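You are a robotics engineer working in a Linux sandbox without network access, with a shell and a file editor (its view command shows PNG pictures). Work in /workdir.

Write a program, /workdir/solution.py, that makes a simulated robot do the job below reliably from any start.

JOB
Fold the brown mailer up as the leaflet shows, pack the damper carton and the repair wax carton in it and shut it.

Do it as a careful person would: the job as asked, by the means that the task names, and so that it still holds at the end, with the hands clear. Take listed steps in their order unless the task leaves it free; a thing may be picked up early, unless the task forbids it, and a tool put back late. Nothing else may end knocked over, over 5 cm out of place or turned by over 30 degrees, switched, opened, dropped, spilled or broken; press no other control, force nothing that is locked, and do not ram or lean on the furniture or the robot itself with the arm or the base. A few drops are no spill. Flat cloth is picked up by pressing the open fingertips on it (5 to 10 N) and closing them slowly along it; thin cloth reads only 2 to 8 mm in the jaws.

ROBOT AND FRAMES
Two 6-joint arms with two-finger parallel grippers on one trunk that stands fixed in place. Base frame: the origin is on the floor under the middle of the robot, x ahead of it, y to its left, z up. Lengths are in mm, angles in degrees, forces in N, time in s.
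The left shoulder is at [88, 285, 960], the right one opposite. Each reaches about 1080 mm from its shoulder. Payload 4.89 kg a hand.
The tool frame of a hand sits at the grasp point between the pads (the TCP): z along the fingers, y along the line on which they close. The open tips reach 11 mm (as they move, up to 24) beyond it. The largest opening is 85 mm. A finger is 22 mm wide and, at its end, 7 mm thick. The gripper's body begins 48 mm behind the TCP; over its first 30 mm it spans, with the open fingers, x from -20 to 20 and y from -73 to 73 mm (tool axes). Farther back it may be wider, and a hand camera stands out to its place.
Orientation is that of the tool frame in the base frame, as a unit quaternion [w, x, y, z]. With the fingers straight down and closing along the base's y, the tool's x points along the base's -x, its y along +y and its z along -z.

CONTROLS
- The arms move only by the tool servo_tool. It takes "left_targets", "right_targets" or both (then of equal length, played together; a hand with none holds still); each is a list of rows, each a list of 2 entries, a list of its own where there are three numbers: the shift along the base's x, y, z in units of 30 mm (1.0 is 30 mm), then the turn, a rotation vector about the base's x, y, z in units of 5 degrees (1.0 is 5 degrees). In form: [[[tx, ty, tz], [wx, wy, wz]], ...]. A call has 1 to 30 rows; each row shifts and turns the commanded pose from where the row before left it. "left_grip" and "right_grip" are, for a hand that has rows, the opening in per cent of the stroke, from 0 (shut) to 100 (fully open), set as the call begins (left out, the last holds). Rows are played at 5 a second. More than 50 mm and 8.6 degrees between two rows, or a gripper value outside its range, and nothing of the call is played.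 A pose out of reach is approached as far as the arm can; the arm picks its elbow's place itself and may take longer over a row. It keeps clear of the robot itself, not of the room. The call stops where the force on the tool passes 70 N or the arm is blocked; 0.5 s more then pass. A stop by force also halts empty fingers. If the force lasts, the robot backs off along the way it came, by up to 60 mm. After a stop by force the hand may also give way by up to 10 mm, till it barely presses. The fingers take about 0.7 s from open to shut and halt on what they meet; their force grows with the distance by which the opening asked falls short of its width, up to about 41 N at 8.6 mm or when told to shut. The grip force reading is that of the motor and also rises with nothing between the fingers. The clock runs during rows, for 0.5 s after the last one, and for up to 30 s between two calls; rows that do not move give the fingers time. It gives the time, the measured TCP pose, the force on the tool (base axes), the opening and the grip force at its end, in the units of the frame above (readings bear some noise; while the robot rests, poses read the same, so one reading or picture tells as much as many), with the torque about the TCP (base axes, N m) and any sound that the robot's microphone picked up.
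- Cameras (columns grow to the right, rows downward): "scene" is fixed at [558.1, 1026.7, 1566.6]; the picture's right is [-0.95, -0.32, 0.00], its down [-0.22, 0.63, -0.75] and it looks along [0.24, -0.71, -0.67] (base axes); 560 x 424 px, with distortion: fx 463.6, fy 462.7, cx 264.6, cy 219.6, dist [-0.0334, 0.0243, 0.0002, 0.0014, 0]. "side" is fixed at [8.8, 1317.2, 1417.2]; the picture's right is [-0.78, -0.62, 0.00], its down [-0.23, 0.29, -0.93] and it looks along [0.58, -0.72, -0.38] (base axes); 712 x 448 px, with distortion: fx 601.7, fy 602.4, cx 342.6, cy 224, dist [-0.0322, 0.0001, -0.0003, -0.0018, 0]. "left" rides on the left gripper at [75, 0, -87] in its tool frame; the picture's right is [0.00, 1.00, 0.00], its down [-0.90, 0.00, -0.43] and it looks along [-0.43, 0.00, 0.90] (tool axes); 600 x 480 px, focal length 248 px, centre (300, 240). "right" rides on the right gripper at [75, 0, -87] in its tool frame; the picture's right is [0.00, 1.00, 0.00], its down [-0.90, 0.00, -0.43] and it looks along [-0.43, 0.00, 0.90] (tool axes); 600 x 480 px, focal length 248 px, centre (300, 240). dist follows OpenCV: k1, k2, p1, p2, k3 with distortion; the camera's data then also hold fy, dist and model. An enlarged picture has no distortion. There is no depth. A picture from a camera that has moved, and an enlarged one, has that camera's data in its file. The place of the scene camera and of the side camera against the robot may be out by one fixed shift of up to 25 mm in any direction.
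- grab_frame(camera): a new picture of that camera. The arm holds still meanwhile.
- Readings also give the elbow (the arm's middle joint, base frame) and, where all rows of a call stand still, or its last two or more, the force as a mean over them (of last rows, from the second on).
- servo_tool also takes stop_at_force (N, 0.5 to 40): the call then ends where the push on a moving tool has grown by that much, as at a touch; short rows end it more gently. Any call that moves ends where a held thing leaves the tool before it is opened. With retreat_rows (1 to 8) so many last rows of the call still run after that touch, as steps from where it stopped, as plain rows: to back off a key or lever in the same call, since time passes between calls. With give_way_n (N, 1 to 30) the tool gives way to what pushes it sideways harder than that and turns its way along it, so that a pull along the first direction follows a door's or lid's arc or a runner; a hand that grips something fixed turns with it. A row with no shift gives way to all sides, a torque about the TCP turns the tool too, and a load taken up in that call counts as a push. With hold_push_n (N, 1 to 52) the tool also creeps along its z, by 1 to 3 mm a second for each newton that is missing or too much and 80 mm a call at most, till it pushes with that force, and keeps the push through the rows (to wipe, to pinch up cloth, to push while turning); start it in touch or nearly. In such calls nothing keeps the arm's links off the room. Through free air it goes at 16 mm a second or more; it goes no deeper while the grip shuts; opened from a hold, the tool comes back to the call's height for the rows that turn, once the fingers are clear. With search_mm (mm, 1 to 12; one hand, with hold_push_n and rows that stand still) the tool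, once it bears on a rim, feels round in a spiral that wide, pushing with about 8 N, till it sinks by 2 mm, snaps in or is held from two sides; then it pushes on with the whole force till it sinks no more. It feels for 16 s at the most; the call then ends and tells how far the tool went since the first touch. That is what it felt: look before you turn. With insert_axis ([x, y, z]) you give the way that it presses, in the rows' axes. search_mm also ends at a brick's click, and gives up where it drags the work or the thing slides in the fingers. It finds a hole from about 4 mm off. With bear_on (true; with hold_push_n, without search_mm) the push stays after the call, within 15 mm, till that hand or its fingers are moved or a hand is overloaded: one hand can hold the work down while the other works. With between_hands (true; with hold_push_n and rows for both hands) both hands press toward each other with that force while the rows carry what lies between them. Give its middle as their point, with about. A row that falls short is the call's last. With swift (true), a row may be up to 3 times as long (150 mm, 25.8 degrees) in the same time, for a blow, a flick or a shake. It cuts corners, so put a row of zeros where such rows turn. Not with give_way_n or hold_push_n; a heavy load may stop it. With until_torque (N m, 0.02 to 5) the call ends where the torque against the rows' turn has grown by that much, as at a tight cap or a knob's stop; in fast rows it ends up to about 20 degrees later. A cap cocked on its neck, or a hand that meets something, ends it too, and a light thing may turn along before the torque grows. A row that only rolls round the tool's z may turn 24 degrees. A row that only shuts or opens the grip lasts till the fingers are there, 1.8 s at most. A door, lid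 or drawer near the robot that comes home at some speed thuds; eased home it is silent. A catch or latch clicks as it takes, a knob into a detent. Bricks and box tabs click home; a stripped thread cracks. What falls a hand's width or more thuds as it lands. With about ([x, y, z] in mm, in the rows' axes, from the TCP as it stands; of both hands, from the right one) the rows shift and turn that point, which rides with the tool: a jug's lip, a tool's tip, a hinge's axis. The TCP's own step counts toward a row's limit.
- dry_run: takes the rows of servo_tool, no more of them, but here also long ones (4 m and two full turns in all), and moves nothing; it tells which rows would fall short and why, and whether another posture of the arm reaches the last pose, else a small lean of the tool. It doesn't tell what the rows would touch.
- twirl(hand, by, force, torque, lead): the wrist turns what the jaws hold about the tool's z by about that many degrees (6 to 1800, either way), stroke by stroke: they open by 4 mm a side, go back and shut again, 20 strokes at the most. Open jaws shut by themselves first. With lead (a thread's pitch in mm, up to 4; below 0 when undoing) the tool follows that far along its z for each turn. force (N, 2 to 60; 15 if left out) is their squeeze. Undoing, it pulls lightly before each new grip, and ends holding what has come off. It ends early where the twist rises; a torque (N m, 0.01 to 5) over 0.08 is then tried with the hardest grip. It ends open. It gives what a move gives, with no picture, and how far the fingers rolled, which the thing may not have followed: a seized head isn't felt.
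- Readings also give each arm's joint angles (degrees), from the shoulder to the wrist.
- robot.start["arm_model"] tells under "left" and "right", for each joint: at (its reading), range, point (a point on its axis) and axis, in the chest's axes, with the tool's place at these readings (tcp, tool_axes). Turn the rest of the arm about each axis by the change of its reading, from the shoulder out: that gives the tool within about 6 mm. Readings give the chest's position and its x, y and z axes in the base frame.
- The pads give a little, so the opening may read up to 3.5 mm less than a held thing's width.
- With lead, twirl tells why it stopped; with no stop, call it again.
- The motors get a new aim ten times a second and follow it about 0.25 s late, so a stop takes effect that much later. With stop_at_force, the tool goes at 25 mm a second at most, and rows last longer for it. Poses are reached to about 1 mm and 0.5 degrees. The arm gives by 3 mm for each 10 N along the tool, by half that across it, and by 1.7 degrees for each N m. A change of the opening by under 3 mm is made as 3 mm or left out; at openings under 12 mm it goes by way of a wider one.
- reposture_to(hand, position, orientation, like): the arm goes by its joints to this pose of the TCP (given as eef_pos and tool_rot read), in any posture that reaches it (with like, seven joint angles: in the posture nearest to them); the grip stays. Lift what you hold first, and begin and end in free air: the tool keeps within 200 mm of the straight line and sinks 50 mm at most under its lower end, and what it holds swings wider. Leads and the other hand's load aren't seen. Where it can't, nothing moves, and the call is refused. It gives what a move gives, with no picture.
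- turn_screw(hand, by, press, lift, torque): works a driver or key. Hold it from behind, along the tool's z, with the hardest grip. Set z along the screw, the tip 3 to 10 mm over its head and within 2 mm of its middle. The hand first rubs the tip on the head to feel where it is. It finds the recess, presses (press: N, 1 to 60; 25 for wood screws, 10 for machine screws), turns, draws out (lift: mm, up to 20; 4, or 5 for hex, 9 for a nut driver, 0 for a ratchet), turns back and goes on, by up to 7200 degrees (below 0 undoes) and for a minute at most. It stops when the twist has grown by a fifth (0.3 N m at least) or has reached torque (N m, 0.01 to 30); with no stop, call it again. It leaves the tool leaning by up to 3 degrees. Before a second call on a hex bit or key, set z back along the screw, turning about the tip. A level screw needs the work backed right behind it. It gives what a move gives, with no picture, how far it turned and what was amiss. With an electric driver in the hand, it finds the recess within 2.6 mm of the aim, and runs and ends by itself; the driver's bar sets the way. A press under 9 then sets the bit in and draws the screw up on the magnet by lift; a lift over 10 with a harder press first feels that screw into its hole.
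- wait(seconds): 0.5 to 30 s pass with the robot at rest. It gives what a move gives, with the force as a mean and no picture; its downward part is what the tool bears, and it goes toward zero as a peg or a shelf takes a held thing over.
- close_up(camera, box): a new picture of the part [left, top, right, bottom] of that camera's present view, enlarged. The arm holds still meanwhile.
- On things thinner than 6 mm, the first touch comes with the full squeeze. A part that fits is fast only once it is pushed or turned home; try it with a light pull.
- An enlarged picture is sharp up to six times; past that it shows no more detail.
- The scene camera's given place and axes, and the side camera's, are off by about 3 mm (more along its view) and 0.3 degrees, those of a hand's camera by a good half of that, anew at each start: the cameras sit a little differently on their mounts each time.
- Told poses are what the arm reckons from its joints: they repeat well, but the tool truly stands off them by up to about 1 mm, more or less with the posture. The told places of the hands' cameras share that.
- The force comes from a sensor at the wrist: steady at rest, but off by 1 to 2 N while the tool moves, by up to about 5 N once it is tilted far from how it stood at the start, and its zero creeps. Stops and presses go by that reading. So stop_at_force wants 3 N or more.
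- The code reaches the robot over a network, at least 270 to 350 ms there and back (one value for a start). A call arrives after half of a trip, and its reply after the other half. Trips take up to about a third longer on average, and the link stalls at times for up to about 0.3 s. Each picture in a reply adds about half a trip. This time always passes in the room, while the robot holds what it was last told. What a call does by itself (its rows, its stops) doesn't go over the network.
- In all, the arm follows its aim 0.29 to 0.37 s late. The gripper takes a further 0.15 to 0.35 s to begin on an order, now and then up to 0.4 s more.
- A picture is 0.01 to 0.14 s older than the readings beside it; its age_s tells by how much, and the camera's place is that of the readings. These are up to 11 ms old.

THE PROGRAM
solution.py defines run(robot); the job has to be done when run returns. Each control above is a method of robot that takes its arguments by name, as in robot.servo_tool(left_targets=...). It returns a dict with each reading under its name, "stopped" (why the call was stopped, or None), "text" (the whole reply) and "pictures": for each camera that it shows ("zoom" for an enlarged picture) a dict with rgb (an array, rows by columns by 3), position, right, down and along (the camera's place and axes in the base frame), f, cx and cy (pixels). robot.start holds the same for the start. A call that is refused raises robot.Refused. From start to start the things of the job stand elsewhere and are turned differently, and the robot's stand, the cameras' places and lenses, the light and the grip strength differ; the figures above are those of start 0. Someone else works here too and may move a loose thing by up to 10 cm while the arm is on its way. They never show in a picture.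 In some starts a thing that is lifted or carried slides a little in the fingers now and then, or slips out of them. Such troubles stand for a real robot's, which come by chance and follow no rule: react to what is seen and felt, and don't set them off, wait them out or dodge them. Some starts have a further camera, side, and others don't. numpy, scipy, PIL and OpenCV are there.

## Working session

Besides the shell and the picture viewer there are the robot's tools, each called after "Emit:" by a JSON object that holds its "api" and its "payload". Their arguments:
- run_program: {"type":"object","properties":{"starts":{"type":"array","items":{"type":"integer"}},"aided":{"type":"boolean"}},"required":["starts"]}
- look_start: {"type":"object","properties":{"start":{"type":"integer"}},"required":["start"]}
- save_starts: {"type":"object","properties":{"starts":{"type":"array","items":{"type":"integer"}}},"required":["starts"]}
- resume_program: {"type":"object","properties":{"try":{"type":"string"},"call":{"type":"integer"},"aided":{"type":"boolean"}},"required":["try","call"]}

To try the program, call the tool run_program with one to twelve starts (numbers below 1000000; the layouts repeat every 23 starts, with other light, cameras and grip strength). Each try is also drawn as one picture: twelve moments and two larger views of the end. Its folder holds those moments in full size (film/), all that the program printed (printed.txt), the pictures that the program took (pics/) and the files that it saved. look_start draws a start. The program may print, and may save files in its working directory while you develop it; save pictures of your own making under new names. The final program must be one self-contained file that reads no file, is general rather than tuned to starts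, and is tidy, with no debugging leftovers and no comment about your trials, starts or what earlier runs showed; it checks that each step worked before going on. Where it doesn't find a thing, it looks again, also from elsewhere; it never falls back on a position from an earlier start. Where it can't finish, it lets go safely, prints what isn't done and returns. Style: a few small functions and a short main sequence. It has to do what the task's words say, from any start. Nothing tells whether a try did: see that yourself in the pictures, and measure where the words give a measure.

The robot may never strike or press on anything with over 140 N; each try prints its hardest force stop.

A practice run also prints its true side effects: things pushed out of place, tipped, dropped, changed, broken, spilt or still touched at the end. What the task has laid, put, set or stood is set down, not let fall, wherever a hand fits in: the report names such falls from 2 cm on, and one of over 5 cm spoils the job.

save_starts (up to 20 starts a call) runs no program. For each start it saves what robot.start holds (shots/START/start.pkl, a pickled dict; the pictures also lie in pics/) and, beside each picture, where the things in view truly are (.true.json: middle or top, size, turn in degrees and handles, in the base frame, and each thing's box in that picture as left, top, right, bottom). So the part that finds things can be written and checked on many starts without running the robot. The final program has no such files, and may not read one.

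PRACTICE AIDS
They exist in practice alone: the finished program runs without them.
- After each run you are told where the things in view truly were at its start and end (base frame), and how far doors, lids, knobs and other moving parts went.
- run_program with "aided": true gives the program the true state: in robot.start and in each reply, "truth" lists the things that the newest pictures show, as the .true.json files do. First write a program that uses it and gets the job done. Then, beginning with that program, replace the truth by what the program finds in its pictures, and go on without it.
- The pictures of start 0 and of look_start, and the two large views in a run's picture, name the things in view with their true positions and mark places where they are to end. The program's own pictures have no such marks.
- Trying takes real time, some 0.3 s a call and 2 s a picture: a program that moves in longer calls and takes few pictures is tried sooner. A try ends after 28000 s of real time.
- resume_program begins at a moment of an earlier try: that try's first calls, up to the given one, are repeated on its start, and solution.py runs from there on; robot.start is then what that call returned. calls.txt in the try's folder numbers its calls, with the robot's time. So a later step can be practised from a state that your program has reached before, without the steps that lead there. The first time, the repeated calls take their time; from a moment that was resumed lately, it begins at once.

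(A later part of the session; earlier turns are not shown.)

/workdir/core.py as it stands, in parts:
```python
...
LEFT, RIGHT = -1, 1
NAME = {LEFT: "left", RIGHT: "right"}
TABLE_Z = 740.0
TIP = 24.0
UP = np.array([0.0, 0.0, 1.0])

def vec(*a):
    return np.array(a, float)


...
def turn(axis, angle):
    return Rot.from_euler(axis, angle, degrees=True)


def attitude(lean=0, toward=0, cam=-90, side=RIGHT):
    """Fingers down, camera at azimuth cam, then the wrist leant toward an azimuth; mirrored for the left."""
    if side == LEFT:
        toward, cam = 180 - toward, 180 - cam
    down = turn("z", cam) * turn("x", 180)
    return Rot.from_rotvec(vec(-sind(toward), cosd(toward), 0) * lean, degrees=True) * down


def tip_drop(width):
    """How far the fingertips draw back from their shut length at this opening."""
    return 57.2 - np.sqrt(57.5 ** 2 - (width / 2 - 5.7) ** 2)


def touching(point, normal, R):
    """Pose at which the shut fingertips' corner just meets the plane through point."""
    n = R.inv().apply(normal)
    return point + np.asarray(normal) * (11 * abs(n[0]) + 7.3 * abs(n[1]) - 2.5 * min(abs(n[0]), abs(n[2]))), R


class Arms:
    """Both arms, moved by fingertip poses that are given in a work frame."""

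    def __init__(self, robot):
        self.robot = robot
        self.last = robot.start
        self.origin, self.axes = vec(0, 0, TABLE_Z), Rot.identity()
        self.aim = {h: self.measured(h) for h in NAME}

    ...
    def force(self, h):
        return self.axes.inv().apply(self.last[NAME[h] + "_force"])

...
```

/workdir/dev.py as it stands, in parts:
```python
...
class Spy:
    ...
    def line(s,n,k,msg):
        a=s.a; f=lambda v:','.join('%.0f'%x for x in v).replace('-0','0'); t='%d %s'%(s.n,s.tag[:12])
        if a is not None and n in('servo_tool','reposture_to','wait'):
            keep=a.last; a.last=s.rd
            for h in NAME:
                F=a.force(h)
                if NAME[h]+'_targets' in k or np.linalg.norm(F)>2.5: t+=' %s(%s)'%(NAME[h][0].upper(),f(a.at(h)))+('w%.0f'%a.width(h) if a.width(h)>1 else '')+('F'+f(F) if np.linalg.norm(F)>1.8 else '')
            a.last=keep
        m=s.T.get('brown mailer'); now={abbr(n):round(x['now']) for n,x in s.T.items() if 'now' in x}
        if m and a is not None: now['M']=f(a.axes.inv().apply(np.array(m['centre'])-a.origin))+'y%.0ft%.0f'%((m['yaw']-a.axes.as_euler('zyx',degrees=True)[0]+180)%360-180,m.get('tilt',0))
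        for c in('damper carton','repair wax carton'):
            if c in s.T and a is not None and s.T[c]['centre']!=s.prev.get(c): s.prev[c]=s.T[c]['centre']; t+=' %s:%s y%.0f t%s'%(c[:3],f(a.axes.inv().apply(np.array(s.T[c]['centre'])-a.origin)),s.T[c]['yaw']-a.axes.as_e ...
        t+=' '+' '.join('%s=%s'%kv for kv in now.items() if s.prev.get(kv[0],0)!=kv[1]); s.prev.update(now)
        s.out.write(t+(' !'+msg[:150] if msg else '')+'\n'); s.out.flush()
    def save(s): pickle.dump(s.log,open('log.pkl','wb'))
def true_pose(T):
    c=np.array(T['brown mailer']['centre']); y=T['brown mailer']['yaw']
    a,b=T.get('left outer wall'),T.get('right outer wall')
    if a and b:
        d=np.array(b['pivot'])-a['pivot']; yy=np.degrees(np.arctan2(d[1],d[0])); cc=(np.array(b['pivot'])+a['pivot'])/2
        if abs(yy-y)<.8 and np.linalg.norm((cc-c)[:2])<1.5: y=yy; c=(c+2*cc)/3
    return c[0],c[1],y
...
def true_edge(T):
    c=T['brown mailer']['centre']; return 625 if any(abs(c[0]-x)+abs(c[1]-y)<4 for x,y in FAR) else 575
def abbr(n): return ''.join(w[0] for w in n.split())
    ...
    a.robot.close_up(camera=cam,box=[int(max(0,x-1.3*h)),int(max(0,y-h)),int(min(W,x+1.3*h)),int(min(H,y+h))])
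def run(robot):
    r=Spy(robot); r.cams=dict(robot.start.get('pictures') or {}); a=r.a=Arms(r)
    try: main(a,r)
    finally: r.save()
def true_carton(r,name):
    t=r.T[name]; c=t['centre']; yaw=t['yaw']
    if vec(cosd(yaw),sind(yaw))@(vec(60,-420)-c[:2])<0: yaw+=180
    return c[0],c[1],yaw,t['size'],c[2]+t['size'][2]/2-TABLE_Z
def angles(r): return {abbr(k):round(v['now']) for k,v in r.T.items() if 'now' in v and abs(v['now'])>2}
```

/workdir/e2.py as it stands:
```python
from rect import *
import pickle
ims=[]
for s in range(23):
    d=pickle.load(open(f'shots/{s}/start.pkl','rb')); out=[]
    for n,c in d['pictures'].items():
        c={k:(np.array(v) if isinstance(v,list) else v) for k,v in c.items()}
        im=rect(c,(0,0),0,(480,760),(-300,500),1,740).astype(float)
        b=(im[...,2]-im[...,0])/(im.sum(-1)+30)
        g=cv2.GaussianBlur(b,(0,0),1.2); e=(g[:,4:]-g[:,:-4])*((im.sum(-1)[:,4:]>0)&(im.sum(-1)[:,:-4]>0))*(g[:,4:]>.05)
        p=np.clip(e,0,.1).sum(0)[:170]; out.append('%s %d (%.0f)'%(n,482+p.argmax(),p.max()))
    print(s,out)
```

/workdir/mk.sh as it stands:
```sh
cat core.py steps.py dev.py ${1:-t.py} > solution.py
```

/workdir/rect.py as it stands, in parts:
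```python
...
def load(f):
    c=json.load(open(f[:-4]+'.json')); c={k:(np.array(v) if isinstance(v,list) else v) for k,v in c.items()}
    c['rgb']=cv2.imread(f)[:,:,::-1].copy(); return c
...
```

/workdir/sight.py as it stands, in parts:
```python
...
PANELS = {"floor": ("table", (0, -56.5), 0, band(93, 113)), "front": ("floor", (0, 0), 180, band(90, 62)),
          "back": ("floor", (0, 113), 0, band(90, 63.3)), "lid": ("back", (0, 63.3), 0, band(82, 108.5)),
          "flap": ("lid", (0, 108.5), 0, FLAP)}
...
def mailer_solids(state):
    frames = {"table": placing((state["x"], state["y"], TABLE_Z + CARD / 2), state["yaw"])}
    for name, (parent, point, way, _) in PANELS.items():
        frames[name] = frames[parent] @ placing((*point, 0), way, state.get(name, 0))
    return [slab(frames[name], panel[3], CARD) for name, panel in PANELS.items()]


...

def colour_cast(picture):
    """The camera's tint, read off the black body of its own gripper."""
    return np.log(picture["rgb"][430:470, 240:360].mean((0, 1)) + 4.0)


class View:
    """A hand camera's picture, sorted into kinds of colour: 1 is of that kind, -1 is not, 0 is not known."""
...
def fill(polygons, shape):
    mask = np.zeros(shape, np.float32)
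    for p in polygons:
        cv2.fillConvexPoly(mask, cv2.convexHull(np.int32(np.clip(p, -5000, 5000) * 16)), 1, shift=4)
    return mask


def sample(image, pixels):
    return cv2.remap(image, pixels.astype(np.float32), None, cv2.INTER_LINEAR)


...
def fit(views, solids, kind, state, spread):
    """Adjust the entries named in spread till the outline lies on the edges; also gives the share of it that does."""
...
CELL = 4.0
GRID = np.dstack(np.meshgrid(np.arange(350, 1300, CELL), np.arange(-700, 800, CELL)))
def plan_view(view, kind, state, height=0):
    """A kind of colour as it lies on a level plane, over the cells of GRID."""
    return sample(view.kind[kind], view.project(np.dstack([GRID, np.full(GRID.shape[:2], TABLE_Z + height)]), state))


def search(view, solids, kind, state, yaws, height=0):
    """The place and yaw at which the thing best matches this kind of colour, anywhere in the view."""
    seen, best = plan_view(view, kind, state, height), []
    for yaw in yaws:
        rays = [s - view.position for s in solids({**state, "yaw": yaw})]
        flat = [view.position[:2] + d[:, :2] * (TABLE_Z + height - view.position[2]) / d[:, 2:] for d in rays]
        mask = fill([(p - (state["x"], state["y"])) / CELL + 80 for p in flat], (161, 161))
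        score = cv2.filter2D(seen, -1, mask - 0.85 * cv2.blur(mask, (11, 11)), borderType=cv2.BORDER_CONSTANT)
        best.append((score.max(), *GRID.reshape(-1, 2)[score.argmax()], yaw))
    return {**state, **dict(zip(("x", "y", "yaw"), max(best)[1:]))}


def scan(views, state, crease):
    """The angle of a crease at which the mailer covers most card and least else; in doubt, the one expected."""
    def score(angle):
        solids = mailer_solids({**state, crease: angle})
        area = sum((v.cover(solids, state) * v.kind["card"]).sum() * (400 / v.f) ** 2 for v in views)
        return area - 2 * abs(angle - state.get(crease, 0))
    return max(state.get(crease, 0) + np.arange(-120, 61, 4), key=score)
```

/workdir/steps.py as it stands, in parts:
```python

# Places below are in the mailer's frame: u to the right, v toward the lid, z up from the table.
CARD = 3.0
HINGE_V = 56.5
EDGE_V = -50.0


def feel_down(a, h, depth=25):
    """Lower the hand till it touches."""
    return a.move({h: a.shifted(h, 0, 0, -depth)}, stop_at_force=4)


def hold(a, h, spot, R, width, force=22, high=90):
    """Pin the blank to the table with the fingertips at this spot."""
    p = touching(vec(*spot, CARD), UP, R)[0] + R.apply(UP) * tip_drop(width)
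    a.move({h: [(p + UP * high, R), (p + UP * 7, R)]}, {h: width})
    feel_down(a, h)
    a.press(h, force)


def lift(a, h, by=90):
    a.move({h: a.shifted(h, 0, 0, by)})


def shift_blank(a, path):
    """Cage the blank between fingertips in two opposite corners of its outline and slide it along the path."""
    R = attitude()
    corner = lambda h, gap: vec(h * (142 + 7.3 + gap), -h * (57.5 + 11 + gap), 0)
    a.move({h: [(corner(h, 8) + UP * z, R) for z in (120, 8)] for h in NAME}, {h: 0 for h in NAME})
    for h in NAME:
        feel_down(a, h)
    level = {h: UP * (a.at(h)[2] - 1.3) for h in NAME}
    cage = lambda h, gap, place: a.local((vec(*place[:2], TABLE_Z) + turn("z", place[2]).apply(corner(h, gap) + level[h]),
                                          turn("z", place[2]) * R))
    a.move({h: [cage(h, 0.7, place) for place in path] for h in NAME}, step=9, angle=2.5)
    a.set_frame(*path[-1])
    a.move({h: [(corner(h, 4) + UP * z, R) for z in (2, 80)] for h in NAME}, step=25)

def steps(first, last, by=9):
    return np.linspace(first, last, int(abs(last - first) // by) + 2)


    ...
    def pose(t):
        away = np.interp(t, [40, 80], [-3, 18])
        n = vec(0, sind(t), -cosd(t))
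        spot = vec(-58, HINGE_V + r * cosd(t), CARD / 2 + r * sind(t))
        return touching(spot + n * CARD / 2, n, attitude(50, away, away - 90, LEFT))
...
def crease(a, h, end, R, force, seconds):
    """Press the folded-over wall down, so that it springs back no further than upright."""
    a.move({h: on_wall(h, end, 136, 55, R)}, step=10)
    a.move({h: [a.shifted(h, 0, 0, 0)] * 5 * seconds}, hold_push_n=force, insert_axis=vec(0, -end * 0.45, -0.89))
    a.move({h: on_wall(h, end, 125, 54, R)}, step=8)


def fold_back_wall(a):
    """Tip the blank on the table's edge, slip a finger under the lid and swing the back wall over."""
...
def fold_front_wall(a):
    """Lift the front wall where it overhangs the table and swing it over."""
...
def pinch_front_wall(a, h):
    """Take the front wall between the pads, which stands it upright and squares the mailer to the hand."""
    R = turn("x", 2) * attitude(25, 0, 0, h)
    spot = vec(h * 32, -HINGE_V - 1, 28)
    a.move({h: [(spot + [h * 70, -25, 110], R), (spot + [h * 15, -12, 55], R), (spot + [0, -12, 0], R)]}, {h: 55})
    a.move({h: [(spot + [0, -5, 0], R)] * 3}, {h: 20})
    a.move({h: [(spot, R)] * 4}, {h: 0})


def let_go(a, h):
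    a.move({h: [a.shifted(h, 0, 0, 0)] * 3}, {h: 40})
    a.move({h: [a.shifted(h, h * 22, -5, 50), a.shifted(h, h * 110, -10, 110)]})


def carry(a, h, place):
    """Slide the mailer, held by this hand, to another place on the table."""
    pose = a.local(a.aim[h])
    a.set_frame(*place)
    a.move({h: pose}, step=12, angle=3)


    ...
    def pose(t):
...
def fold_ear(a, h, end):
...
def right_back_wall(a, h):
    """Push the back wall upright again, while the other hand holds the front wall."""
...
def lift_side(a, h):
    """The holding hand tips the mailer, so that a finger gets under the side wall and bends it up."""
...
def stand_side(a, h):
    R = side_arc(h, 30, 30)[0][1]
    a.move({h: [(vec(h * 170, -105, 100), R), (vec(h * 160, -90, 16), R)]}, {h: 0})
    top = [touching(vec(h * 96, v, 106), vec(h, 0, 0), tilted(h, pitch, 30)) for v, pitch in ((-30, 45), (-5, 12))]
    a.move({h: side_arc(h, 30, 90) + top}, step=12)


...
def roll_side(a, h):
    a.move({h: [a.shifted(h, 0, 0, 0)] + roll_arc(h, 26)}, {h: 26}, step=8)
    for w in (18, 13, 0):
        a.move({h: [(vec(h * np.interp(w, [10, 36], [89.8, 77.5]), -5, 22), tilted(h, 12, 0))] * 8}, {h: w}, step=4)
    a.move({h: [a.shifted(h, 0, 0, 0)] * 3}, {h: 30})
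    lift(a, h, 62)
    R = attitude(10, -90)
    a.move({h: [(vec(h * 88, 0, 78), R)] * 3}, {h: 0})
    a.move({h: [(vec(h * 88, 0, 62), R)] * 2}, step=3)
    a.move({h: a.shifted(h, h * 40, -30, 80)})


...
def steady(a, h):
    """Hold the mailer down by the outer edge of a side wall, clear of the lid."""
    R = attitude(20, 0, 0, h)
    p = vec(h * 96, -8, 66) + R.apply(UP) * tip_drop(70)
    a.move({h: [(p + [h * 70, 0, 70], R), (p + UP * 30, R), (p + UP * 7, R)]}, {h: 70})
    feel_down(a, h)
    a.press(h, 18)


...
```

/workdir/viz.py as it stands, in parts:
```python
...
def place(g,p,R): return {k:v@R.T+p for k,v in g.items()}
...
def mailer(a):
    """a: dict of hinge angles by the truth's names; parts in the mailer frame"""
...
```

```bash
cd /workdir; df -h . | tail -1; du -sh runs; mkdir -p old; cp core.py steps.py dev.py old/; mv e1.py e2.py e3.py lib0.py lib1.py dump.py old/; cat runs/037_start9/printed.txt | head -20; cat /tmp/c.py | head -40; grep -h -o "stopped.*" runs/0[234]*/trace.txt 2>/dev/null | sed 's/[0-9.]\+/N/g' | cut -c1-110 | sort | uniq -c | sort -rn | head -12; grep -h -o '!.*' runs/0[234]*/trace.txt | sed 's/[0-9.]\+/N/g' | cut -c1-150 | sort | uniq -c | sort -rn | head -14
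```

```text
/dev/vda        252G  1.9G   80G   3% /
292M	runs
11 {'fw': 88, 'lfe': 90, 'liw': 96, 'lwt': 83, 'low': 90, 'lbe': 90, 'bw': 90, 'rfe': 83, 'l': -11, 'rbe': 86, 'row': 40}
26 {'fw': 89, 'lfe': 90, 'liw': 96, 'lwt': 83, 'low': 90, 'lbe': 90, 'bw': 90, 'rfe': 90, 'l': -11, 'rbe': 90, 'rwt': 81, 'row': 90, 'riw': 98}
29 {'fw': 89, 'lfe': 90, 'liw': 96, 'lwt': 83, 'low': 90, 'lbe': 90, 'bw': 90, 'rfe': 90, 'l': -11, 'rbe': 90, 'rwt': 81, 'row': 90, 'riw': 98}
import sys; sys.path.insert(0,'/workdir')
from chk import *
def B(**k): return mailer(ang(**{**dict(fw=89,bw=90,l=-11,lfe=90,rfe=90,lbe=90,rbe=90,low=90,row=90,lwt=82,rwt=82,liw=97,riw=97),**k}))
def follow(h,poses,xy,pr=True):
    Z=turn('z',-90); o=vec(*xy,740); n=NAME[h]; q=q0(n); out=[]
    for p,R in poses:
        M=(Z*R).as_matrix(); t=o+Z.apply(p)-M@[0,0,TIP]; t0,M0,_,_=fk(n,q); d=Rot.from_matrix(M@M0.T).as_rotvec()
        for k in np.linspace(.05,1,20): q,e=ik(n,t0+(t-t0)*k,Rot.from_rotvec(d*k).as_matrix()@M0,q)
        Ar={k:(v-o)@Z.as_matrix() for k,v in arm(n,q).items()}
        if pr: print(np.round(q).astype(int).tolist(),round(float(np.max(e)),1),short(near({**Ar,**G((p,R))},{**TAB(-90),**({'fw':B()['front wall']})},80),2))
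    return Ar
if __name__=='__main__':
  for xy in((665,235),(715,150)):
    P=[(vec(230,-60,150),attitude()),(vec(150, 20, 280), attitude(0, 0, -45))]+[flap_pose(np.interp(t,[40,130],[-11,-32]),t) for t in(0,45,90,130)]+[flap_pose(-12,78,90),(vec(170, -30, 250), attitude(20, -45, 0)),wing_pose(RIGHT,-11,190,35,50),wing_pose(RIGHT,-11,46,-14,17)]
    follow(RIGHT,P,xy)
    follow(LEFT,[(vec(-230,-60,150),attitude()),wing_pose(LEFT,-11,190,35,50),wing_pose(LEFT,-11,46,-14,17)],xy)
  for (u,v,w,t) in((112,10,50,0),(102,-28,50,60),(70,-38,50,110),(56,-32,50,130),(46,-14,17,160)): print(t,short(near(G(wing_pose(RIGHT,-11,u,v,w),w),B(tf=80,rlw=t),12),9))
     11 stopped in row N (right hand): the held thing left the tool; the commanded pose is now the measured one
      6 stopped in row N (left hand): the held thing left the tool; the commanded pose is now the measured one
      1 stopped in row N (right hand): the force on the tool passed its limit at N N (the readings are from after th
      1 stopped in row N (left hand): the force on the tool passed its limit at N N (the readings are from after th
     38 !stops so far: N, the hardest at N N
     10 !stopped in row N (right hand): the held thing left the tool; the commanded pose is now the measured one
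      6 !stopped in row N (left hand): the held thing left the tool; the commanded pose is now the measured one
      2 !heard: click, click
      1 !stops so far: N, the hardest at N N | stopped in row N (right hand): the force on the tool passed its limit at N N (the readings are from after th
      1 !stops so far: N, the hardest at N N | stopped in row N (left hand): the force on the tool passed its limit at N N (the readings are from after th
      1 !left hand out of reach, approached as far as the arm can: row N (row N: the arm would meet the robot's body; short by N mm and N degrees) | stops 
      1 !left hand out of reach, approached as far as the arm can: row N (row N: the arm would meet the robot's body; short by N mm and N degrees) | stops
      1 !left hand out of reach, approached as far as the arm can: row N (row N: the arm would meet the robot's body; short by N mm and N degrees)
      1 !left hand out of reach, approached as far as the arm can: row N (row N: the arm can't take that pose from this posture; short by N mm and N degree
      1 !heard: thud | stopped in row N (right hand): the held thing left the tool; the commanded pose is now the measured one
      1 !SND heard: click, click heard: click, click
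```

```bash
cd /workdir; python3 - <<'E'
s=open('core.py').read()
i=s.index('class Arms:')
s=s[:i]+'''class Snag(Exception):
    """A step went wrong in a way that another try may mend."""


class Arms:
    """Both arms, moved by fingertip poses that are given in a work frame."""

    def __init__(self, robot):
        self.robot, self.last = robot, robot.start
        self.aim = {h: self.measured(h) for h in NAME}
        self.holder = None
        self.set_frame(0, 0, 0)

    def measured(self, h):
        w, x, y, z = self.last[NAME[h] + "_tool_rot"]
        R = Rot.from_quat([x, y, z, w])
        return np.array(self.last[NAME[h] + "_eef_pos"]) + R.apply(UP * TIP), R

    def set_frame(self, x, y, yaw):
        self.origin, self.axes = vec(x, y, TABLE_Z), turn("z", yaw)

    def local(self, pose):
        return self.axes.inv().apply(pose[0] - self.origin), self.axes.inv() * pose[1]

    def at(self, h):
        return self.local(self.measured(h))[0]

    def width(self, h):
        return self.last[NAME[h] + "_width"]

    def shifted(self, h, *by):
        p, R = self.local(self.aim[h])
        return p + by, R

    def _divide(self, paths, step, angle):
        """Fill in poses between the waypoints, so that no row is longer than step and angle."""
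        out = {h: [self.local(self.aim[h])] for h in paths}
        for k in range(max(map(len, paths.values()))):
            legs = {}
            for h, way in paths.items():
                (p0, R0), (p1, R1) = out[h][-1], way[min(k, len(way) - 1)]
                legs[h] = p0, R0, p1 - p0, (R1 * R0.inv()).as_rotvec(degrees=True)
            n = max(max(np.linalg.norm(d) / step, np.linalg.norm(w) / angle, 1) for _, _, d, w in legs.values())
            for t in np.linspace(0, 1, int(np.ceil(n - 1e-6)) + 1)[1:]:
                for h, (p, R, d, w) in legs.items():
                    out[h].append((p + d * t, Rot.from_rotvec(w * t, degrees=True) * R))
        return {h: way[1:] for h, way in out.items()}

    def _row(self, h, pose):
        p0, R0 = self.aim[h]
        p1, R1 = self.aim[h] = self.origin + self.axes.apply(pose[0]), self.axes * pose[1]
        shift = p1 - R1.apply(UP * TIP) - p0 + R0.apply(UP * TIP)
        return [list(shift / 30), list((R1 * R0.inv()).as_rotvec(degrees=True) / 5)]

    def move(self, paths, grips=None, step=40, angle=8, **options):
        """Play waypoints {hand: pose or [poses]}; grips are openings in mm. Tells whether a touch ended it."""
        paths = {h: way if isinstance(way, list) else [way] for h, way in paths.items()}
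        if "insert_axis" in options:
            options["insert_axis"] = list(self.axes.apply(options["insert_axis"]))
        options.update({NAME[h] + "_grip": min(100.0, w / 0.85) for h, w in (grips or {}).items()})
        while any(paths.values()):
            paths = self._divide(paths, step, angle)
            rows = {NAME[h] + "_targets": [self._row(h, p) for p in way[:30]] for h, way in paths.items()}
            self.last = self.robot.servo_tool(**rows, **options)
            stop, played = self.last["stopped"] or "", 30
            for h in paths:
                self._resync(h, bool(stop) or "hold_push_n" in options)
            if "left the tool" in stop and self.holder not in paths:
                played = int(re.search(r"row (\\d+)", self.last["text"]).group(1)) - 1
            elif stop and ("stop_at_force" not in options or "left the tool" in stop):
                raise Snag(stop)
            elif stop:
                return True
            paths = {h: way[played:] for h, way in paths.items()}
        return False

    def _resync(self, h, lost):
        """Follow the servo's own aim, which a stop or a force-held push leaves elsewhere."""
        p, R = self.measured(h)
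        f = np.array(self.last[NAME[h] + "_force"])
        if lost:
            z, kept = R.apply(UP), (R * self.aim[h][1].inv()).magnitude() < 0.04
            self.aim[h] = p - 0.15 * (f + z * (f @ z)), self.aim[h][1] if kept else R
        elif np.linalg.norm(f) < 2.5 and np.linalg.norm(p - self.aim[h][0]) > 2.5:
            self.aim[h] = p, R

    def stay(self, h, rows, width=None, **options):
        self.move({h: [self.shifted(h, 0, 0, 0)] * rows}, None if width is None else {h: width}, **options)

    def press(self, h, force):
        """Lower the hand till it touches, then bear down with this force while the other hand works."""
        if not self.move({h: self.shifted(h, 0, 0, -16)}, stop_at_force=4):
            raise Snag("nothing is under the hand")
        self.stay(h, 6, hold_push_n=force, bear_on=True, insert_axis=-UP)
'''
s=s.replace('TIP = 24.0\n','CARD = 3.0\nTIP = 24.0\n')
open('core.py','w').write(s)
E
grep -n "left the tool" runs/03[6-9]*/trace.txt runs/04*/trace.txt | cut -c1-140; grep -h "pinch_front" runs/036*/trace.txt | head -8; python3 - <<'E'
import pickle
L=pickle.load(open('/workdir/runs/036_start9/log.pkl','rb'))
for n,tag,r,T in L:
    if tag.startswith(('pinch','carry','lift_side')): print(n,tag,r['left_width'],r['left_grasp_force'],r['right_width'],r['right_grasp_force'],end=' | ')
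E
```

```text
runs/036_start9/trace.txt:22:22 fold_back_wa R(20,-43,55)w65 M=3,-2,1y-3t0 !stopped in row 2 (right hand): the held thing left the tool; the
runs/039_start9/trace.txt:22:22 put_in L(-94,-8,56)w72F0,-2,18 R(151,-20,110)w45 dam:192,16,9 y179 t0 rep:0,36,11 y181 t0 M=0,0,1y-0t0 !hear
runs/041_start9/trace.txt:12:12 withdraw L(-130,-14,85)w70 M=1,0,1y-1t0 !stopped in row 3 (left hand): the held thing left the tool; the com
runs/042_start9/trace.txt:15:15 withdraw R(136,-19,86)w71  !stopped in row 3 (right hand): the held thing left the tool; the commanded pose 
38 pinch_front_ L(-32,-70,27)w55 M=0,0,1y0t0
39 pinch_front_ L(-32,-63,28)w19 fw=91 M=0,-1,1y0t0
40 pinch_front_ L(-32,-58,28)w3 fw=88 bw=95 M=-1,0,2y0t0
51 pinch_front_ L(-33,-58,28)w3F0,0,3 R(32,-70,28)w55 
52 pinch_front_ L(-33,-58,28)w3F0,0,3 R(32,-63,28)w20 
53 pinch_front_ L(-32,-58,28)w3F0,0,3 R(32,-58,28)w3 M=0,-1,3y0t1
83 pinch_front_ L(-32,-70,28)w55 M=0,-1,3y0t1
84 pinch_front_ L(-32,-63,27)w20 M=-1,-1,3y0t1
38 pinch_front_wall 54.7 0.0 0.0 36.0 | 39 pinch_front_wall 19.4 0.0 0.0 35.9 | 40 pinch_front_wall 2.9 40.1 0.0 36.4 | 41 carry 2.9 39.5 0.0 35.8 | 51 pinch_front_wall 2.9 39.1 55.4 0.1 | 52 pinch_front_wall 2.9 39.9 20.5 0.0 | 53 pinch_front_wall 2.9 40.1 2.9 39.2 | 83 pinch_front_wall 55.1 0.1 2.9 40.3 | 84 pinch_front_wall 20.2 0.2 2.9 39.7 | 85 pinch_front_wall 2.9 39.8 2.9 40.0 | 
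```

```bash
cd /workdir; python3 - <<'E'
s=open('core.py').read()
s=s.replace('''        self.move({h: [self.shifted(h, 0, 0, 0)] * rows}, None if width is None else {h: width}, **options)
''','''        for left in range(rows, 0, -30):
            self.move({h: [self.shifted(h, 0, 0, 0)] * min(left, 30)}, None if width is None else {h: width}, **options)
''')
open('core.py','w').write(s)
s=open('steps.py').read()
i=s.index('def steps(')
s='''

# Places below are in the mailer's frame: u to the right, v toward the lid, z up from the table.
HINGE_V = 56.5
EDGE_V = -50.0


def hold(a, h, spot, R, width, force, high=90):
    """Pin the blank to the table with the fingertips at this spot."""
    p = touching(vec(*spot, CARD), UP, R)[0] + R.apply(UP) * tip_drop(width)
    a.move({h: [(p + UP * high, R), (p + UP * 7, R)]}, {h: width})
    a.press(h, force)


def cage_corner(h, gap, z):
    """Fingertips in a corner of the blank's outline; those of the two hands lie diagonally opposite."""
    return vec(h * (149.3 + gap), -h * (68.5 + gap), z), attitude()


def slide_blank(a, path):
    """Set the fingertips down in their corners and slide the blank between them along the path."""
    level = {}
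    for h in NAME:
        a.move({h: [cage_corner(h, 8, 7), cage_corner(h, 8, -5)]}, stop_at_force=4)
        level[h] = max(a.at(h)[2], -1) - 1.3

    def pose(h, x, y, yaw):
        p, R = cage_corner(h, 0.7, level[h])
        return a.local((vec(x, y, TABLE_Z) + turn("z", yaw).apply(p), turn("z", yaw) * R))
    a.move({h: [pose(h, *place) for place in path] for h in NAME}, step=9, angle=2.5)
    a.set_frame(*path[-1])
    a.move({h: [cage_corner(h, 4, z) for z in (2, 80)] for h in NAME}, step=25)


'''+s[i:]
s=s.replace('''    a.move({h: [a.shifted(h, 0, 0, 0)] * 5 * seconds}, hold_push_n''','''    a.stay(h, 5 * seconds, hold_push_n''')
s=s.replace('''    a.move({h: [(spot, R)] * 4}, {h: 0})
''','''    a.move({h: [(spot, R)] * 4}, {h: 0})
    if not 1.5 < a.width(h) < 5:
        raise Snag("the front wall is not between the pads")
    a.holder = h
''')
s=s.replace('''    a.move({h: [a.shifted(h, 0, 0, 0)] * 3}, {h: 40})
''','''    a.holder = None
    a.stay(h, 3, 40)
''')
s=s.replace('''    a.move({h: [a.shifted(h, 0, 0, 0)] * 3}, {h: 30})
    lift(a, h, 62)
''','''    a.stay(h, 3, 30)
    a.move({h: a.shifted(h, 0, 0, 62)})
''')
s=s.replace('''    feel_down(a, h)
    a.press(h, 18)''','''    a.press(h, 18)''')
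open('steps.py','w').write(s)
s=open('sight.py').read()
i=s.index('def search('); j=s.index('def scan(')
s=s[:i]+'''def search(views, solids, kind, state, yaws, height=0):
    """The place and yaw at which the thing best matches this kind of colour, anywhere in the views."""
    plans, best = [plan_view(view, kind, state, height) for view in views], []
    for yaw in yaws:
        score = 0
        for view, plan in zip(views, plans):
            rays = [s - view.position for s in solids({**state, "yaw": yaw})]
            flat = [view.position[:2] + d[:, :2] * (TABLE_Z + height - view.position[2]) / d[:, 2:] for d in rays]
            mask = fill([(p - (state["x"], state["y"])) / CELL + 80 for p in flat], (161, 161))
            score += cv2.filter2D(plan, -1, mask - 0.85 * cv2.blur(mask, (11, 11)), borderType=cv2.BORDER_CONSTANT)
        best.append((score.max(), *GRID.reshape(-1, 2)[score.argmax()], yaw))
    return {**state, **dict(zip(("x", "y", "yaw"), max(best)[1:]))}


'''+s[j:]
s=s.replace('''def colour_cast(''','''def table_solids(state):
    return [np.array([(x, y, z) for x in (state["edge"], 1500) for y in (-700, 900) for z in (TABLE_Z - 20, TABLE_Z)])]


def colour_cast(''')
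open('sight.py','w').write(s)
E
cat > flow.py <<'E'


VIEWPOINTS = [(38, -25, -90), (32, 0, 0), (24, -50, -90)]
WIDE, NEAR = [0, 0, 600, 450], [100, 0, 500, 300]
PLACE = {"x": 20, "y": 20, "yaw": 6}


class Unfinished(Exception):
    """The job can't be taken further."""


class Worker(Arms):
    """The arms with their cameras, and what these have shown so far."""

    def __init__(self, robot):
        super().__init__(robot)
        self.cast = {h: colour_cast(robot.start["pictures"][NAME[h]]) for h in NAME}
        self.mailer, self.cartons = {}, {}
        self.edge = self.room = self.place = None

    def view(self, h, box=NEAR):
        return View(self.robot.close_up(camera=NAME[h], box=box)["pictures"]["zoom"], h, self.cast[h])

    def views(self, hands, thing, viewpoint, box=NEAR, distance=450):
        """Pictures of the table round this thing, each from the hand's own side."""
        self.set_frame(thing["x"], thing["y"], -90)
        poses = {h: attitude(*viewpoint, h) for h in hands}
        self.move({h: (R.apply([-75, 0, 111 - distance]), R) for h, R in poses.items()})
        return [self.view(h, box) for h in hands]


def where(state):
    return vec(state["x"], state["y"], state["yaw"])


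def survey(a):
    """Find the flat blank, learn from it how the cameras sit on the hands, and map the table round it."""
    mounts = {(h, k): 1.5 if k < 3 else 0.2 for h in NAME for k in range(6)}
    for y in (150, 150, -100, 400):
        guess = {"x": 730, "y": y}
        guess = search(a.views(NAME, guess, VIEWPOINTS[0], WIDE), mailer_solids, "card", guess, range(-270, 90, 5))
        if not (550 < guess["x"] < 900 and -200 < guess["y"] < 500):
            continue
        views = [v for viewpoint in VIEWPOINTS[::-1] for v in a.views(NAME, guess, viewpoint, WIDE)]
        a.mailer, share = fit(views, mailer_solids, "card", guess, {**PLACE, **mounts})
        if share > 0.75:
            return map_table(a, views)
    raise Unfinished("the mailer isn't found")


def map_table(a, views):
    """Find the table's front edge, and how far each spot of the table is from any other thing."""
    plans = np.array([plan_view(v, "table", a.mailer) for v in views])
    begins = np.correlate(plans.sum((0, 1)), [-1] * 6 + [1] * 6, "same").argmax()
    a.edge = fit(views, table_solids, "table", {**a.mailer, "edge": GRID[0, begins, 0]}, {"edge": 10})[0]["edge"]
    blank = fill([(s[:, :2] - GRID[0, 0]) / CELL for s in mailer_solids(a.mailer)], plans.shape[1:])
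    free = ((plans > 0.5).sum(0) >= 2) | (cv2.dilate(blank, np.ones((3, 3))) > 0) | (GRID[..., 0] < a.edge + 8)
    a.room = cv2.distanceTransform(cv2.medianBlur(np.uint8(free), 5), cv2.DIST_L2, 5) * CELL


def plan_path(a):
    """Places through which the blank slides to the table's edge, as clear of other things as can be."""
    start = where(a.mailer)

    def crowding(place, wanted):
        solids = mailer_solids(dict(zip(PLACE, place)))
        rim = np.vstack([s[:, :2] + t * (np.roll(s, 2, 0) - s)[:, :2] for s in solids for t in (0, 0.33, 0.67)])
        return max(wanted - sample(a.room, (rim[None] - GRID[0, 0]) / CELL).min(), 0) ** 2

    goal = min((vec(a.edge - EDGE_V, y, -90) for y in range(150, 291, 10)), key=lambda p: crowding(p, 60) + abs(p[1] - 190))
    paths = [[*np.linspace(start, start + (dx, dy, 0), 3)[:2], *np.linspace(start + (dx, dy, 0), goal, 8)]
             for dx in (0, -20, -40) for dy in (0, 30, -30, 60, -60, 90)]
    return min(paths, key=lambda path: sum(crowding(p, 25) for p in path) + np.abs(path[2] - start).sum() / 10)


def locate(views, state, worked):
    for crease in worked:
        state = {**state, crease: scan(views, state, crease)}
    creases = {name: 5 for name in PANELS if name in state}
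    return fit(views, mailer_solids, "card", state, {**PLACE, **creases})


def look(a, worked=None, hands=NAME):
    """Find the mailer again, and measure the creases just worked (given with the angles meant)."""
    guess = {**a.mailer, **(worked or {})}
    for viewpoint in VIEWPOINTS:
        views = a.views(hands, guess, viewpoint)
        state, share = locate(views, guess, worked or [])
        if share < 0.7:
            moved = search(views, mailer_solids, "card", guess, guess["yaw"] + np.arange(-48, 49, 4))
            state, share = locate(views, moved, worked or [])
        if share >= 0.7:
            a.mailer = state
            return a.set_frame(*where(state))
    raise Unfinished("the mailer isn't seen as it should be")


def shift_blank(a):
    path = plan_path(a)
    a.place = path[-1]
    a.set_frame(*where(a.mailer))
    a.move({h: [cage_corner(h, 8, z) for z in (140, 22)] for h in NAME}, {h: 0 for h in NAME})
    seen, share = fit([a.view(h, WIDE) for h in NAME], mailer_solids, "card", a.mailer, PLACE)
    if share < 0.6 or np.abs(where(seen) - where(a.mailer)).max() > 4:
        raise Snag("the blank has been moved")
    slide_blank(a, path)
    a.mailer.update(zip(PLACE, a.place))


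def take_hold(a, h):
    """Pinch the front wall, and bring the mailer to its working place."""
    pinch_front_wall(a, h)
    carry(a, h, a.place)
    a.mailer.update(zip(PLACE, a.place))


def fold_ears(a, h):
    take_hold(a, -h)
    fold_ear(a, h, 1)
    fold_ear(a, h, -1)
    let_go(a, -h)


def raise_side(a, h):
    take_hold(a, -h)
    if h == LEFT:
        right_back_wall(a, h)
    lift_side(a, h)
    let_go(a, -h)


def lock_side(a, h):
    pinch_front_wall(a, -h)
    stand_side(a, h)
    roll_side(a, h)
    let_go(a, -h)
E
python3 - <<'E'
s=open('/workdir/dev.py').read()
i=s.index('def true_carton')
s=s[:s.index('CAMS={}')]+'''def run(robot):
    r=Spy(robot); a=r.a=Worker(r)
    try: main(a,r)
    finally: r.save()
KEYS={'front wall':'front','back wall':'back','lid':'lid','tuck flap':'flap'}
for _h,_n in NAME.items():
    KEYS.update({_n+' front ear':('front ear',_h),_n+' back ear':('back ear',_h),_n+' lid wing':('wing',_h),_n+' outer wall':('outer',_h),_n+' wall top':('top',_h),_n+' inner wall':('inner',_h)})
SHORT={v:abbr(k) for k,v in KEYS.items()}
def true_state(r):
    st=dict(zip(PLACE,true_pose(r.T))); st.update({KEYS[k]:v['now'] for k,v in r.T.items() if k in KEYS}); return st
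REC=[]
_view=Worker.view
def view(self,h,box=NEAR):
    r=self.robot; p=r.close_up(camera=NAME[h],box=box)['pictures']['zoom']; v=View(p,h,self.cast[h])
    q={k:x for k,x in p.items() if k!='rgb'}; q['png']=cv2.imencode('.png',p['rgb'])[1]
    v.rec=len(REC); REC.append(dict(pic=q,hand=h,cast=self.cast[h],n=r.n,T=dict(r.T),cur=list(r.cur),mailer=dict(self.mailer))); return v
Worker.view=view
LOOKS=[]
_locate=locate
def locate(views,state,worked):
    out=_locate(views,state,worked); LOOKS.append(dict(views=[v.rec for v in views],state=dict(state),worked=list(worked),out=out)); return out
def report(a,tag,fix=False):
    r=a.robot
    if 'brown mailer' not in r.T: print(r.n,tag,np.round(where(a.mailer),1),{SHORT[k]:round(v) for k,v in a.mailer.items() if k in SHORT}); return
    t=true_state(r); m=a.mailer; e=where(m)-where(t); e[:2]=turn('z',-t['yaw']).apply([e[0],e[1],0])[:2]
    print(r.n,tag,'err %.1f,%.1f,%.1f'%tuple(e),'q%.2f'%(LOOKS[-1]['out'][1] if LOOKS else 0),' '.join('%s%.0f'%(SHORT[k],t[k])+('(%+.0f)'%(m.get(k,0)-t[k]) if abs(m.get(k,0)-t[k])>3 else '') for k in SHORT if k in t and (abs(t[k])>3 or abs(m.get(k,0))>3)))
    if fix: m.update({k:v for k,v in t.items() if k in m or k in PLACE}); a.set_frame(*where(t))
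'''+s[i:]
s=s.replace("def save(s): pickle.dump(s.log,open('log.pkl','wb'))","def save(s): pickle.dump(s.log,open('log.pkl','wb')); pickle.dump((REC,LOOKS),open('looks.pkl','wb'))")
s=s.replace("F=a.force(h)","F=a.axes.inv().apply(a.last[NAME[h]+'_force'])")
open('/workdir/dev.py','w').write(s)
E
echo 'cat core.py sight.py steps.py flow.py dev.py ${1:-t.py} > solution.py' > mk.sh
cat > t.py <<'E'
def main(a,r):
    def see(tag,worked=None):
        try: look(a,worked)
        except Unfinished: print('LOST'); a.mailer.update(worked or {})
        report(a,tag,True)
    survey(a); report(a,'survey'); print('edge %.1f'%a.edge,true_edge(r.T),[round(v,2) for k,v in a.mailer.items() if isinstance(k,tuple)])
    cv2.imwrite('room.png',np.uint8(np.clip(a.room*3,0,255)))
    print([np.round(p).tolist() for p in plan_path(a)[2::7]])
    shift_blank(a); see('shift')
    fold_back_wall(a); see('back',{'back':95,'lid':-5,'flap':0})
    fold_front_wall(a); see('front',{'front':93})
    a.place=a.place+(40,0,0)
    for h in (RIGHT,LEFT):
        fold_ears(a,h); see('ears',{('front ear',h):88,('back ear',h):88})
    for h in (LEFT,RIGHT):
        raise_side(a,h); see('raise',{('outer',h):40})
        lock_side(a,h); see('lock',{('outer',h):90,('top',h):82,('inner',h):97})
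E
sh mk.sh; python3 -c "import solution"
```

```text
(no output)
```

Emit:
{"api": "run_program", "payload": {"starts": [7,11], "aided": true}}

```text
start 7: the program crashed; ended at 82 s after 37 calls; force stops 1, the hardest at 84 N; side effects: sm board was pushed out of place; picture: runs/043_start7/film.png
truly, at the start (base frame, mm): brown mailer middle [775.0, 204.0, 741.0], turned -126.0 degrees; damper carton middle [780.0, -50.0, 761.0], turned 143.0 degrees; brown mailer inside top [778.0, 202.0, 743.0], turned -126.0 degrees; repair wax carton middle [732.0, -114.0, 760.0], turned 143.0 degrees; brown mailer front wall middle [704.0, 255.0, 741.0], turned to 0.0 degrees (shut 90.0, open 0.0); brown mailer right inner wall middle [662.0, 46.0, 741.0], turned to 0.0 degrees (shut 90.0, open 0.0); spares board middle [761.0, -75.0, 746.0], turned 143.0 degrees; brown mailer right front ear middle [638.0, 161.0, 741.0], turned to -0.0 degrees (shut 90.0, open 0.0); brown mailer right wall top middle [682.0, 74.0, 741.0], turned to 0.0 degrees (shut 90.0, open 0.0); brown mailer left front ear middle [772.0, 348.0, 741.0], turned to -0.0 degrees (shut 90.0, open 0.0); brown mailer right outer wall middle [702.0, 102.0, 741.0], turned to -0.0 degrees (shut 90.0, open 0.0); brown mailer right back ear middle [779.0, 60.0, 741.0], turned to 0.0 degrees (shut 90.0, open 0.0); brown mailer left outer wall middle [848.0, 305.0, 741.0], turned to -0.0 degrees (shut 90.0, open 0.0); brown mailer left wall top middle [868.0, 334.0, 741.0], turned to 0.0 degrees (shut 90.0, open 0.0); brown mailer right lid wing middle [856.0, 16.0, 741.0], turned to 0.0 degrees (shut 90.0, open 0.0)
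truly, at the end (base frame, mm): brown mailer middle [855.0, 202.0, 742.0], turned -115.0 degrees; damper carton middle [835.0, -84.0, 761.0], turned 122.0 degrees; brown mailer inside top [859.0, 201.0, 743.0], turned -115.0 degrees; repair wax carton middle [768.0, -127.0, 760.0], turned 122.0 degrees; brown mailer right outer wall middle [801.0, 89.0, 742.0], turned to 0.4 degrees (shut 90.0, open 0.0); brown mailer front wall middle [776.0, 240.0, 742.0], turned to 0.0 degrees (shut 90.0, open 0.0); brown mailer right front ear middle [727.0, 136.0, 742.0], turned to 0.8 degrees (shut 90.0, open 0.0); brown mailer right wall top middle [786.0, 58.0, 742.0], turned to 1.3 degrees (shut 90.0, open 0.0); brown mailer left front ear middle [826.0, 343.0, 742.0], turned to 1.3 degrees (shut 90.0, open 0.0); brown mailer back wall middle [935.0, 164.0, 742.0], turned to -0.1 degrees (shut 90.0, open 0.0); brown mailer right back ear middle [884.0, 61.0, 742.0], turned to 0.0 degrees (shut 90.0, open 0.0); brown mailer right inner wall middle [772.0, 27.0, 744.0], turned to 1.3 degrees (shut 90.0, open 0.0); brown mailer left outer wall middle [909.0, 315.0, 742.0], turned to 0.4 degrees (shut 90.0, open 0.0); brown mailer left wall top middle [924.0, 347.0, 742.0], turned to 1.0 degrees (shut 90.0, open 0.0); brown mailer left back ear middle [983.0, 269.0, 743.0], turned to 4.0 degrees (shut 90.0, open 0.0); brown mailer right lid wing middle [968.0, 32.0, 742.0], turned to 0.0 degrees (shut 90.0, open 0.0)
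truly, parts that move: brown mailer front wall turns from 90 (shut) to 0 (open) degrees: 0 at the start, -0.3 to 0 on the way, 0 at the end; brown mailer right inner wall turns from 90 (shut) to 0 (open) degrees: 0 at the start, -0.6 to 1.6 on the way, 1.3 at the end; brown mailer right front ear turns from 90 (shut) to 0 (open) degrees: -0 at the start, -0 to 0.8 on the way, 0.8 at the end; brown mailer right wall top turns from 90 (shut) to 0 (open) degrees: 0 at the start, -0.8 to 1.8 on the way, 1.3 at the end; brown mailer left front ear turns from 90 (shut) to 0 (open) degrees: -0 at the start, -0 to 1.3 on the way, 1.3 at the end; brown mailer right outer wall turns from 90 (shut) to 0 (open) degrees: -0 at the start, -0 to 3.8 on the way, 0.4 at the end; brown mailer right back ear turns from 90 (shut) to 0 (open) degrees: 0 at the start, 0 to 0 on the way, 0 at the end; brown mailer left outer wall turns from 90 (shut) to 0 (open) degrees: -0 at the start, -0 to 0.7 on the way, 0.4 at the end
solution.py:702: RuntimeWarning: overflow encountered in multiply
  a.room = cv2.distanceTransform(cv2.medianBlur(np.uint8(free), 5), cv2.DIST_L2, 5) * CELL
12 survey err -0.0,0.2,0.0 q0.00 
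edge 1292.2 575 [np.float64(1.62), np.float64(2.68), np.float64(-2.81), np.float64(0.47), np.float64(-0.13), np.float64(-0.17), np.float64(0.82), np.float64(-0.33), np.float64(-0.24), np.float64(-0.02), np.float64(-0.06), np.float64(-0.05)]
[[775.0, 204.0, -125.0], [1342.0, 150.0, -90.0]]
24 shift err -0.9,0.4,0.4 q0.77 lbe4(-4) row3(-3)
Traceback (most recent call last):
  File "solution.py", line 834, in run
    try: main(a,r)
         ~~~~^^^^^
  File "solution.py", line 873, in main
    fold_back_wall(a); see('back',{'back':95,'lid':-5,'flap':0})
    ~~~~~~~~~~~~~~^^^
  File "solution.py", line 401, in fold_back_wall
    crease(a, LEFT, 1, attitude(25, 30, -60, LEFT), 24, 12)
    ~~~~~~^^^^^^^^^^^^^^^^^^^^^^^^^^^^^^^^^^^^^^^^^^^^^^^^^
  File "solution.py", line 386, in crease
    a.move({h: on_wall(h, end, 125, 54, R)}, step=8)
    ~~~~~~^^^^^^^^^^^^^^^^^^^^^^^^^^^^^^^^^^^^^^^^^^
  File "solution.py", line 120, in move
    raise Snag(stop)
<run_path>.Snag: stopped in row 20 (left hand): the force on the tool passed its limit at 84 N (the readings are from after the stop) (hand on the other arm); the commanded pose is now the measured one

start 11: the program ran to its end; ended at 412 s after 168 calls; force stops 0; side effects: none; picture: runs/043_start11/film.png
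truly, at the start (base frame, mm): brown mailer middle [787.0, 192.0, 741.0], turned -72.0 degrees; damper carton middle [763.0, -160.0, 761.0], turned -80.0 degrees; brown mailer inside top [791.0, 193.0, 743.0], turned -72.0 degrees; repair wax carton middle [841.0, -145.0, 760.0], turned -80.0 degrees; brown mailer left front ear middle [669.0, 274.0, 741.0], turned to -0.0 degrees (shut 90.0, open 0.0); brown mailer left wall top middle [738.0, 344.0, 741.0], turned to 0.0 degrees (shut 90.0, open 0.0); brown mailer left inner wall middle [727.0, 377.0, 741.0], turned to 0.0 degrees (shut 90.0, open 0.0); brown mailer left outer wall middle [749.0, 311.0, 741.0], turned to -0.0 degrees (shut 90.0, open 0.0); brown mailer front wall middle [704.0, 165.0, 741.0], turned to 0.0 degrees (shut 90.0, open 0.0); brown mailer left back ear middle [834.0, 328.0, 741.0], turned to 0.0 degrees (shut 90.0, open 0.0); spares board middle [794.0, -154.0, 746.0], turned -80.0 degrees; brown mailer back wall middle [871.0, 219.0, 741.0], turned to -0.0 degrees (shut 90.0, open 0.0); brown mailer right front ear middle [740.0, 56.0, 741.0], turned to -0.0 degrees (shut 90.0, open 0.0); brown mailer left lid wing middle [921.0, 346.0, 741.0], turned to 0.0 degrees (shut 90.0, open 0.0); brown mailer right outer wall middle [826.0, 73.0, 741.0], turned to -0.0 degrees (shut 90.0, open 0.0)
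truly, at the end (base frame, mm): brown mailer middle [715.0, 189.0, 741.0], turned -90.0 degrees; damper carton middle [763.0, -160.0, 761.0], turned -80.0 degrees; brown mailer inside top [719.0, 189.0, 743.0], turned -90.0 degrees; repair wax carton middle [841.0, -145.0, 760.0], turned -80.0 degrees; brown mailer right lid wing middle [783.0, 84.0, 859.0], turned to 0.0 degrees (shut 90.0, open 0.0); brown mailer left lid wing middle [784.0, 294.0, 859.0], turned to 0.1 degrees (shut 90.0, open 0.0); brown mailer tuck flap middle [801.0, 189.0, 939.0], turned to 0.7 degrees (shut 90.0, open 0.0); brown mailer left wall top middle [715.0, 279.0, 805.0], turned to 80.4 degrees (shut 90.0, open 0.0); brown mailer right wall top middle [714.0, 99.0, 805.0], turned to 80.7 degrees (shut 90.0, open 0.0); brown mailer lid middle [784.0, 189.0, 858.0], turned to -11.2 degrees (shut 90.0, open 0.0); brown mailer left outer wall middle [715.0, 283.0, 773.0], turned to 89.6 degrees (shut 90.0, open 0.0); brown mailer right outer wall middle [714.0, 96.0, 773.0], turned to 89.6 degrees (shut 90.0, open 0.0); brown mailer left inner wall middle [715.0, 276.0, 775.0], turned to 98.8 degrees (shut 90.0, open 0.0); brown mailer right inner wall middle [714.0, 103.0, 775.0], turned to 98.5 degrees (shut 90.0, open 0.0); brown mailer left front ear middle [683.0, 280.0, 772.0], turned to 89.5 degrees (shut 90.0, open 0.0); brown mailer right front ear middle [682.0, 99.0, 772.0], turned to 89.5 degrees (shut 90.0, open 0.0)
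truly, parts that move: brown mailer left front ear turns from 90 (shut) to 0 (open) degrees: -0 at the start, -61.9 to 116.4 on the way, 89.5 at the end; brown mailer left wall top turns from 90 (shut) to 0 (open) degrees: 0 at the start, 0 to 98.9 on the way, 80.4 at the end; brown mailer left inner wall turns from 90 (shut) to 0 (open) degrees: 0 at the start, 0 to 108 on the way, 98.8 at the end; brown mailer left outer wall turns from 90 (shut) to 0 (open) degrees: -0 at the start, -0 to 90.2 on the way, 89.6 at the end; brown mailer front wall turns from 90 (shut) to 0 (open) degrees: 0 at the start, -2.9 to 156.2 on the way, 88.9 at the end; brown mailer left back ear turns from 90 (shut) to 0 (open) degrees: 0 at the start, -74.4 to 112.1 on the way, 89.5 at the end; brown mailer back wall turns from 90 (shut) to 0 (open) degrees: -0 at the start, -0.5 to 161.1 on the way, 89.1 at the end; brown mailer right front ear turns from 90 (shut) to 0 (open) degrees: -0 at the start, -61.9 to 115.3 on the way, 89.5 at the end
12 survey err -0.2,-1.6,-0.3 q0.00 
edge 623.8 625 [np.float64(2.65), np.float64(0.63), np.float64(-1.77), np.float64(-0.0), np.float64(-0.03), np.float64(-0.2), np.float64(-0.02), np.float64(4.26), np.float64(-3.78), np.float64(0.56), np.float64(0.21), np.float64(0.03)]
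[[785.0, 192.0, -72.0], [674.0, 190.0, -90.0]]
22 shift err 0.2,-1.8,-0.3 q0.94 
41 back err 0.2,-1.8,-0.3 q0.82 bw96 l-12 lbe-42(+42) rbe-45(+45)
55 front err -0.2,-2.3,-0.4 q0.74 fw89(-7) bw96 l-12 lfe-30(+30) lbe-42(+42) rfe-30(+30) rbe-44(+44)
78 ears err -0.1,-1.4,-0.2 q0.78 fw88 bw81 l-12(+4) tf1(+32) lfe-30(+30) lbe-35(+35) rfe81(+7) rbe84(+4)
95 ears err 0.4,-1.4,-0.4 q0.87 fw88(-7) bw78 l-12 lfe81(+5) lbe84 rfe81(-3) rbe84(+3)
114 raise err 0.6,-2.0,-0.1 q0.84 fw88(-4) bw89 l-10 tf1(-43) lfe83(-4) lbe84 low40 rfe81 rbe84(+6)
133 lock err 0.3,-1.7,-0.2 q0.94 fw88 bw88 l-11 lfe90(-7) lbe90(-7) low90 lwt80(-38) liw99(-5) rfe81 rbe84(+5)
149 raise err -0.2,-2.2,-0.0 q0.93 fw88 bw88 l-11 lfe90(-7) lbe90 low90 lwt80 liw99 rfe83 rbe84 row41
168 lock err 0.2,-1.8,-0.2 q0.96 fw89 bw89 l-11 lfe90(-7) lbe90 low90 lwt80 liw99 rfe90(-6) rbe90(-6) row90 rwt81(-39) riw98(-4)
```

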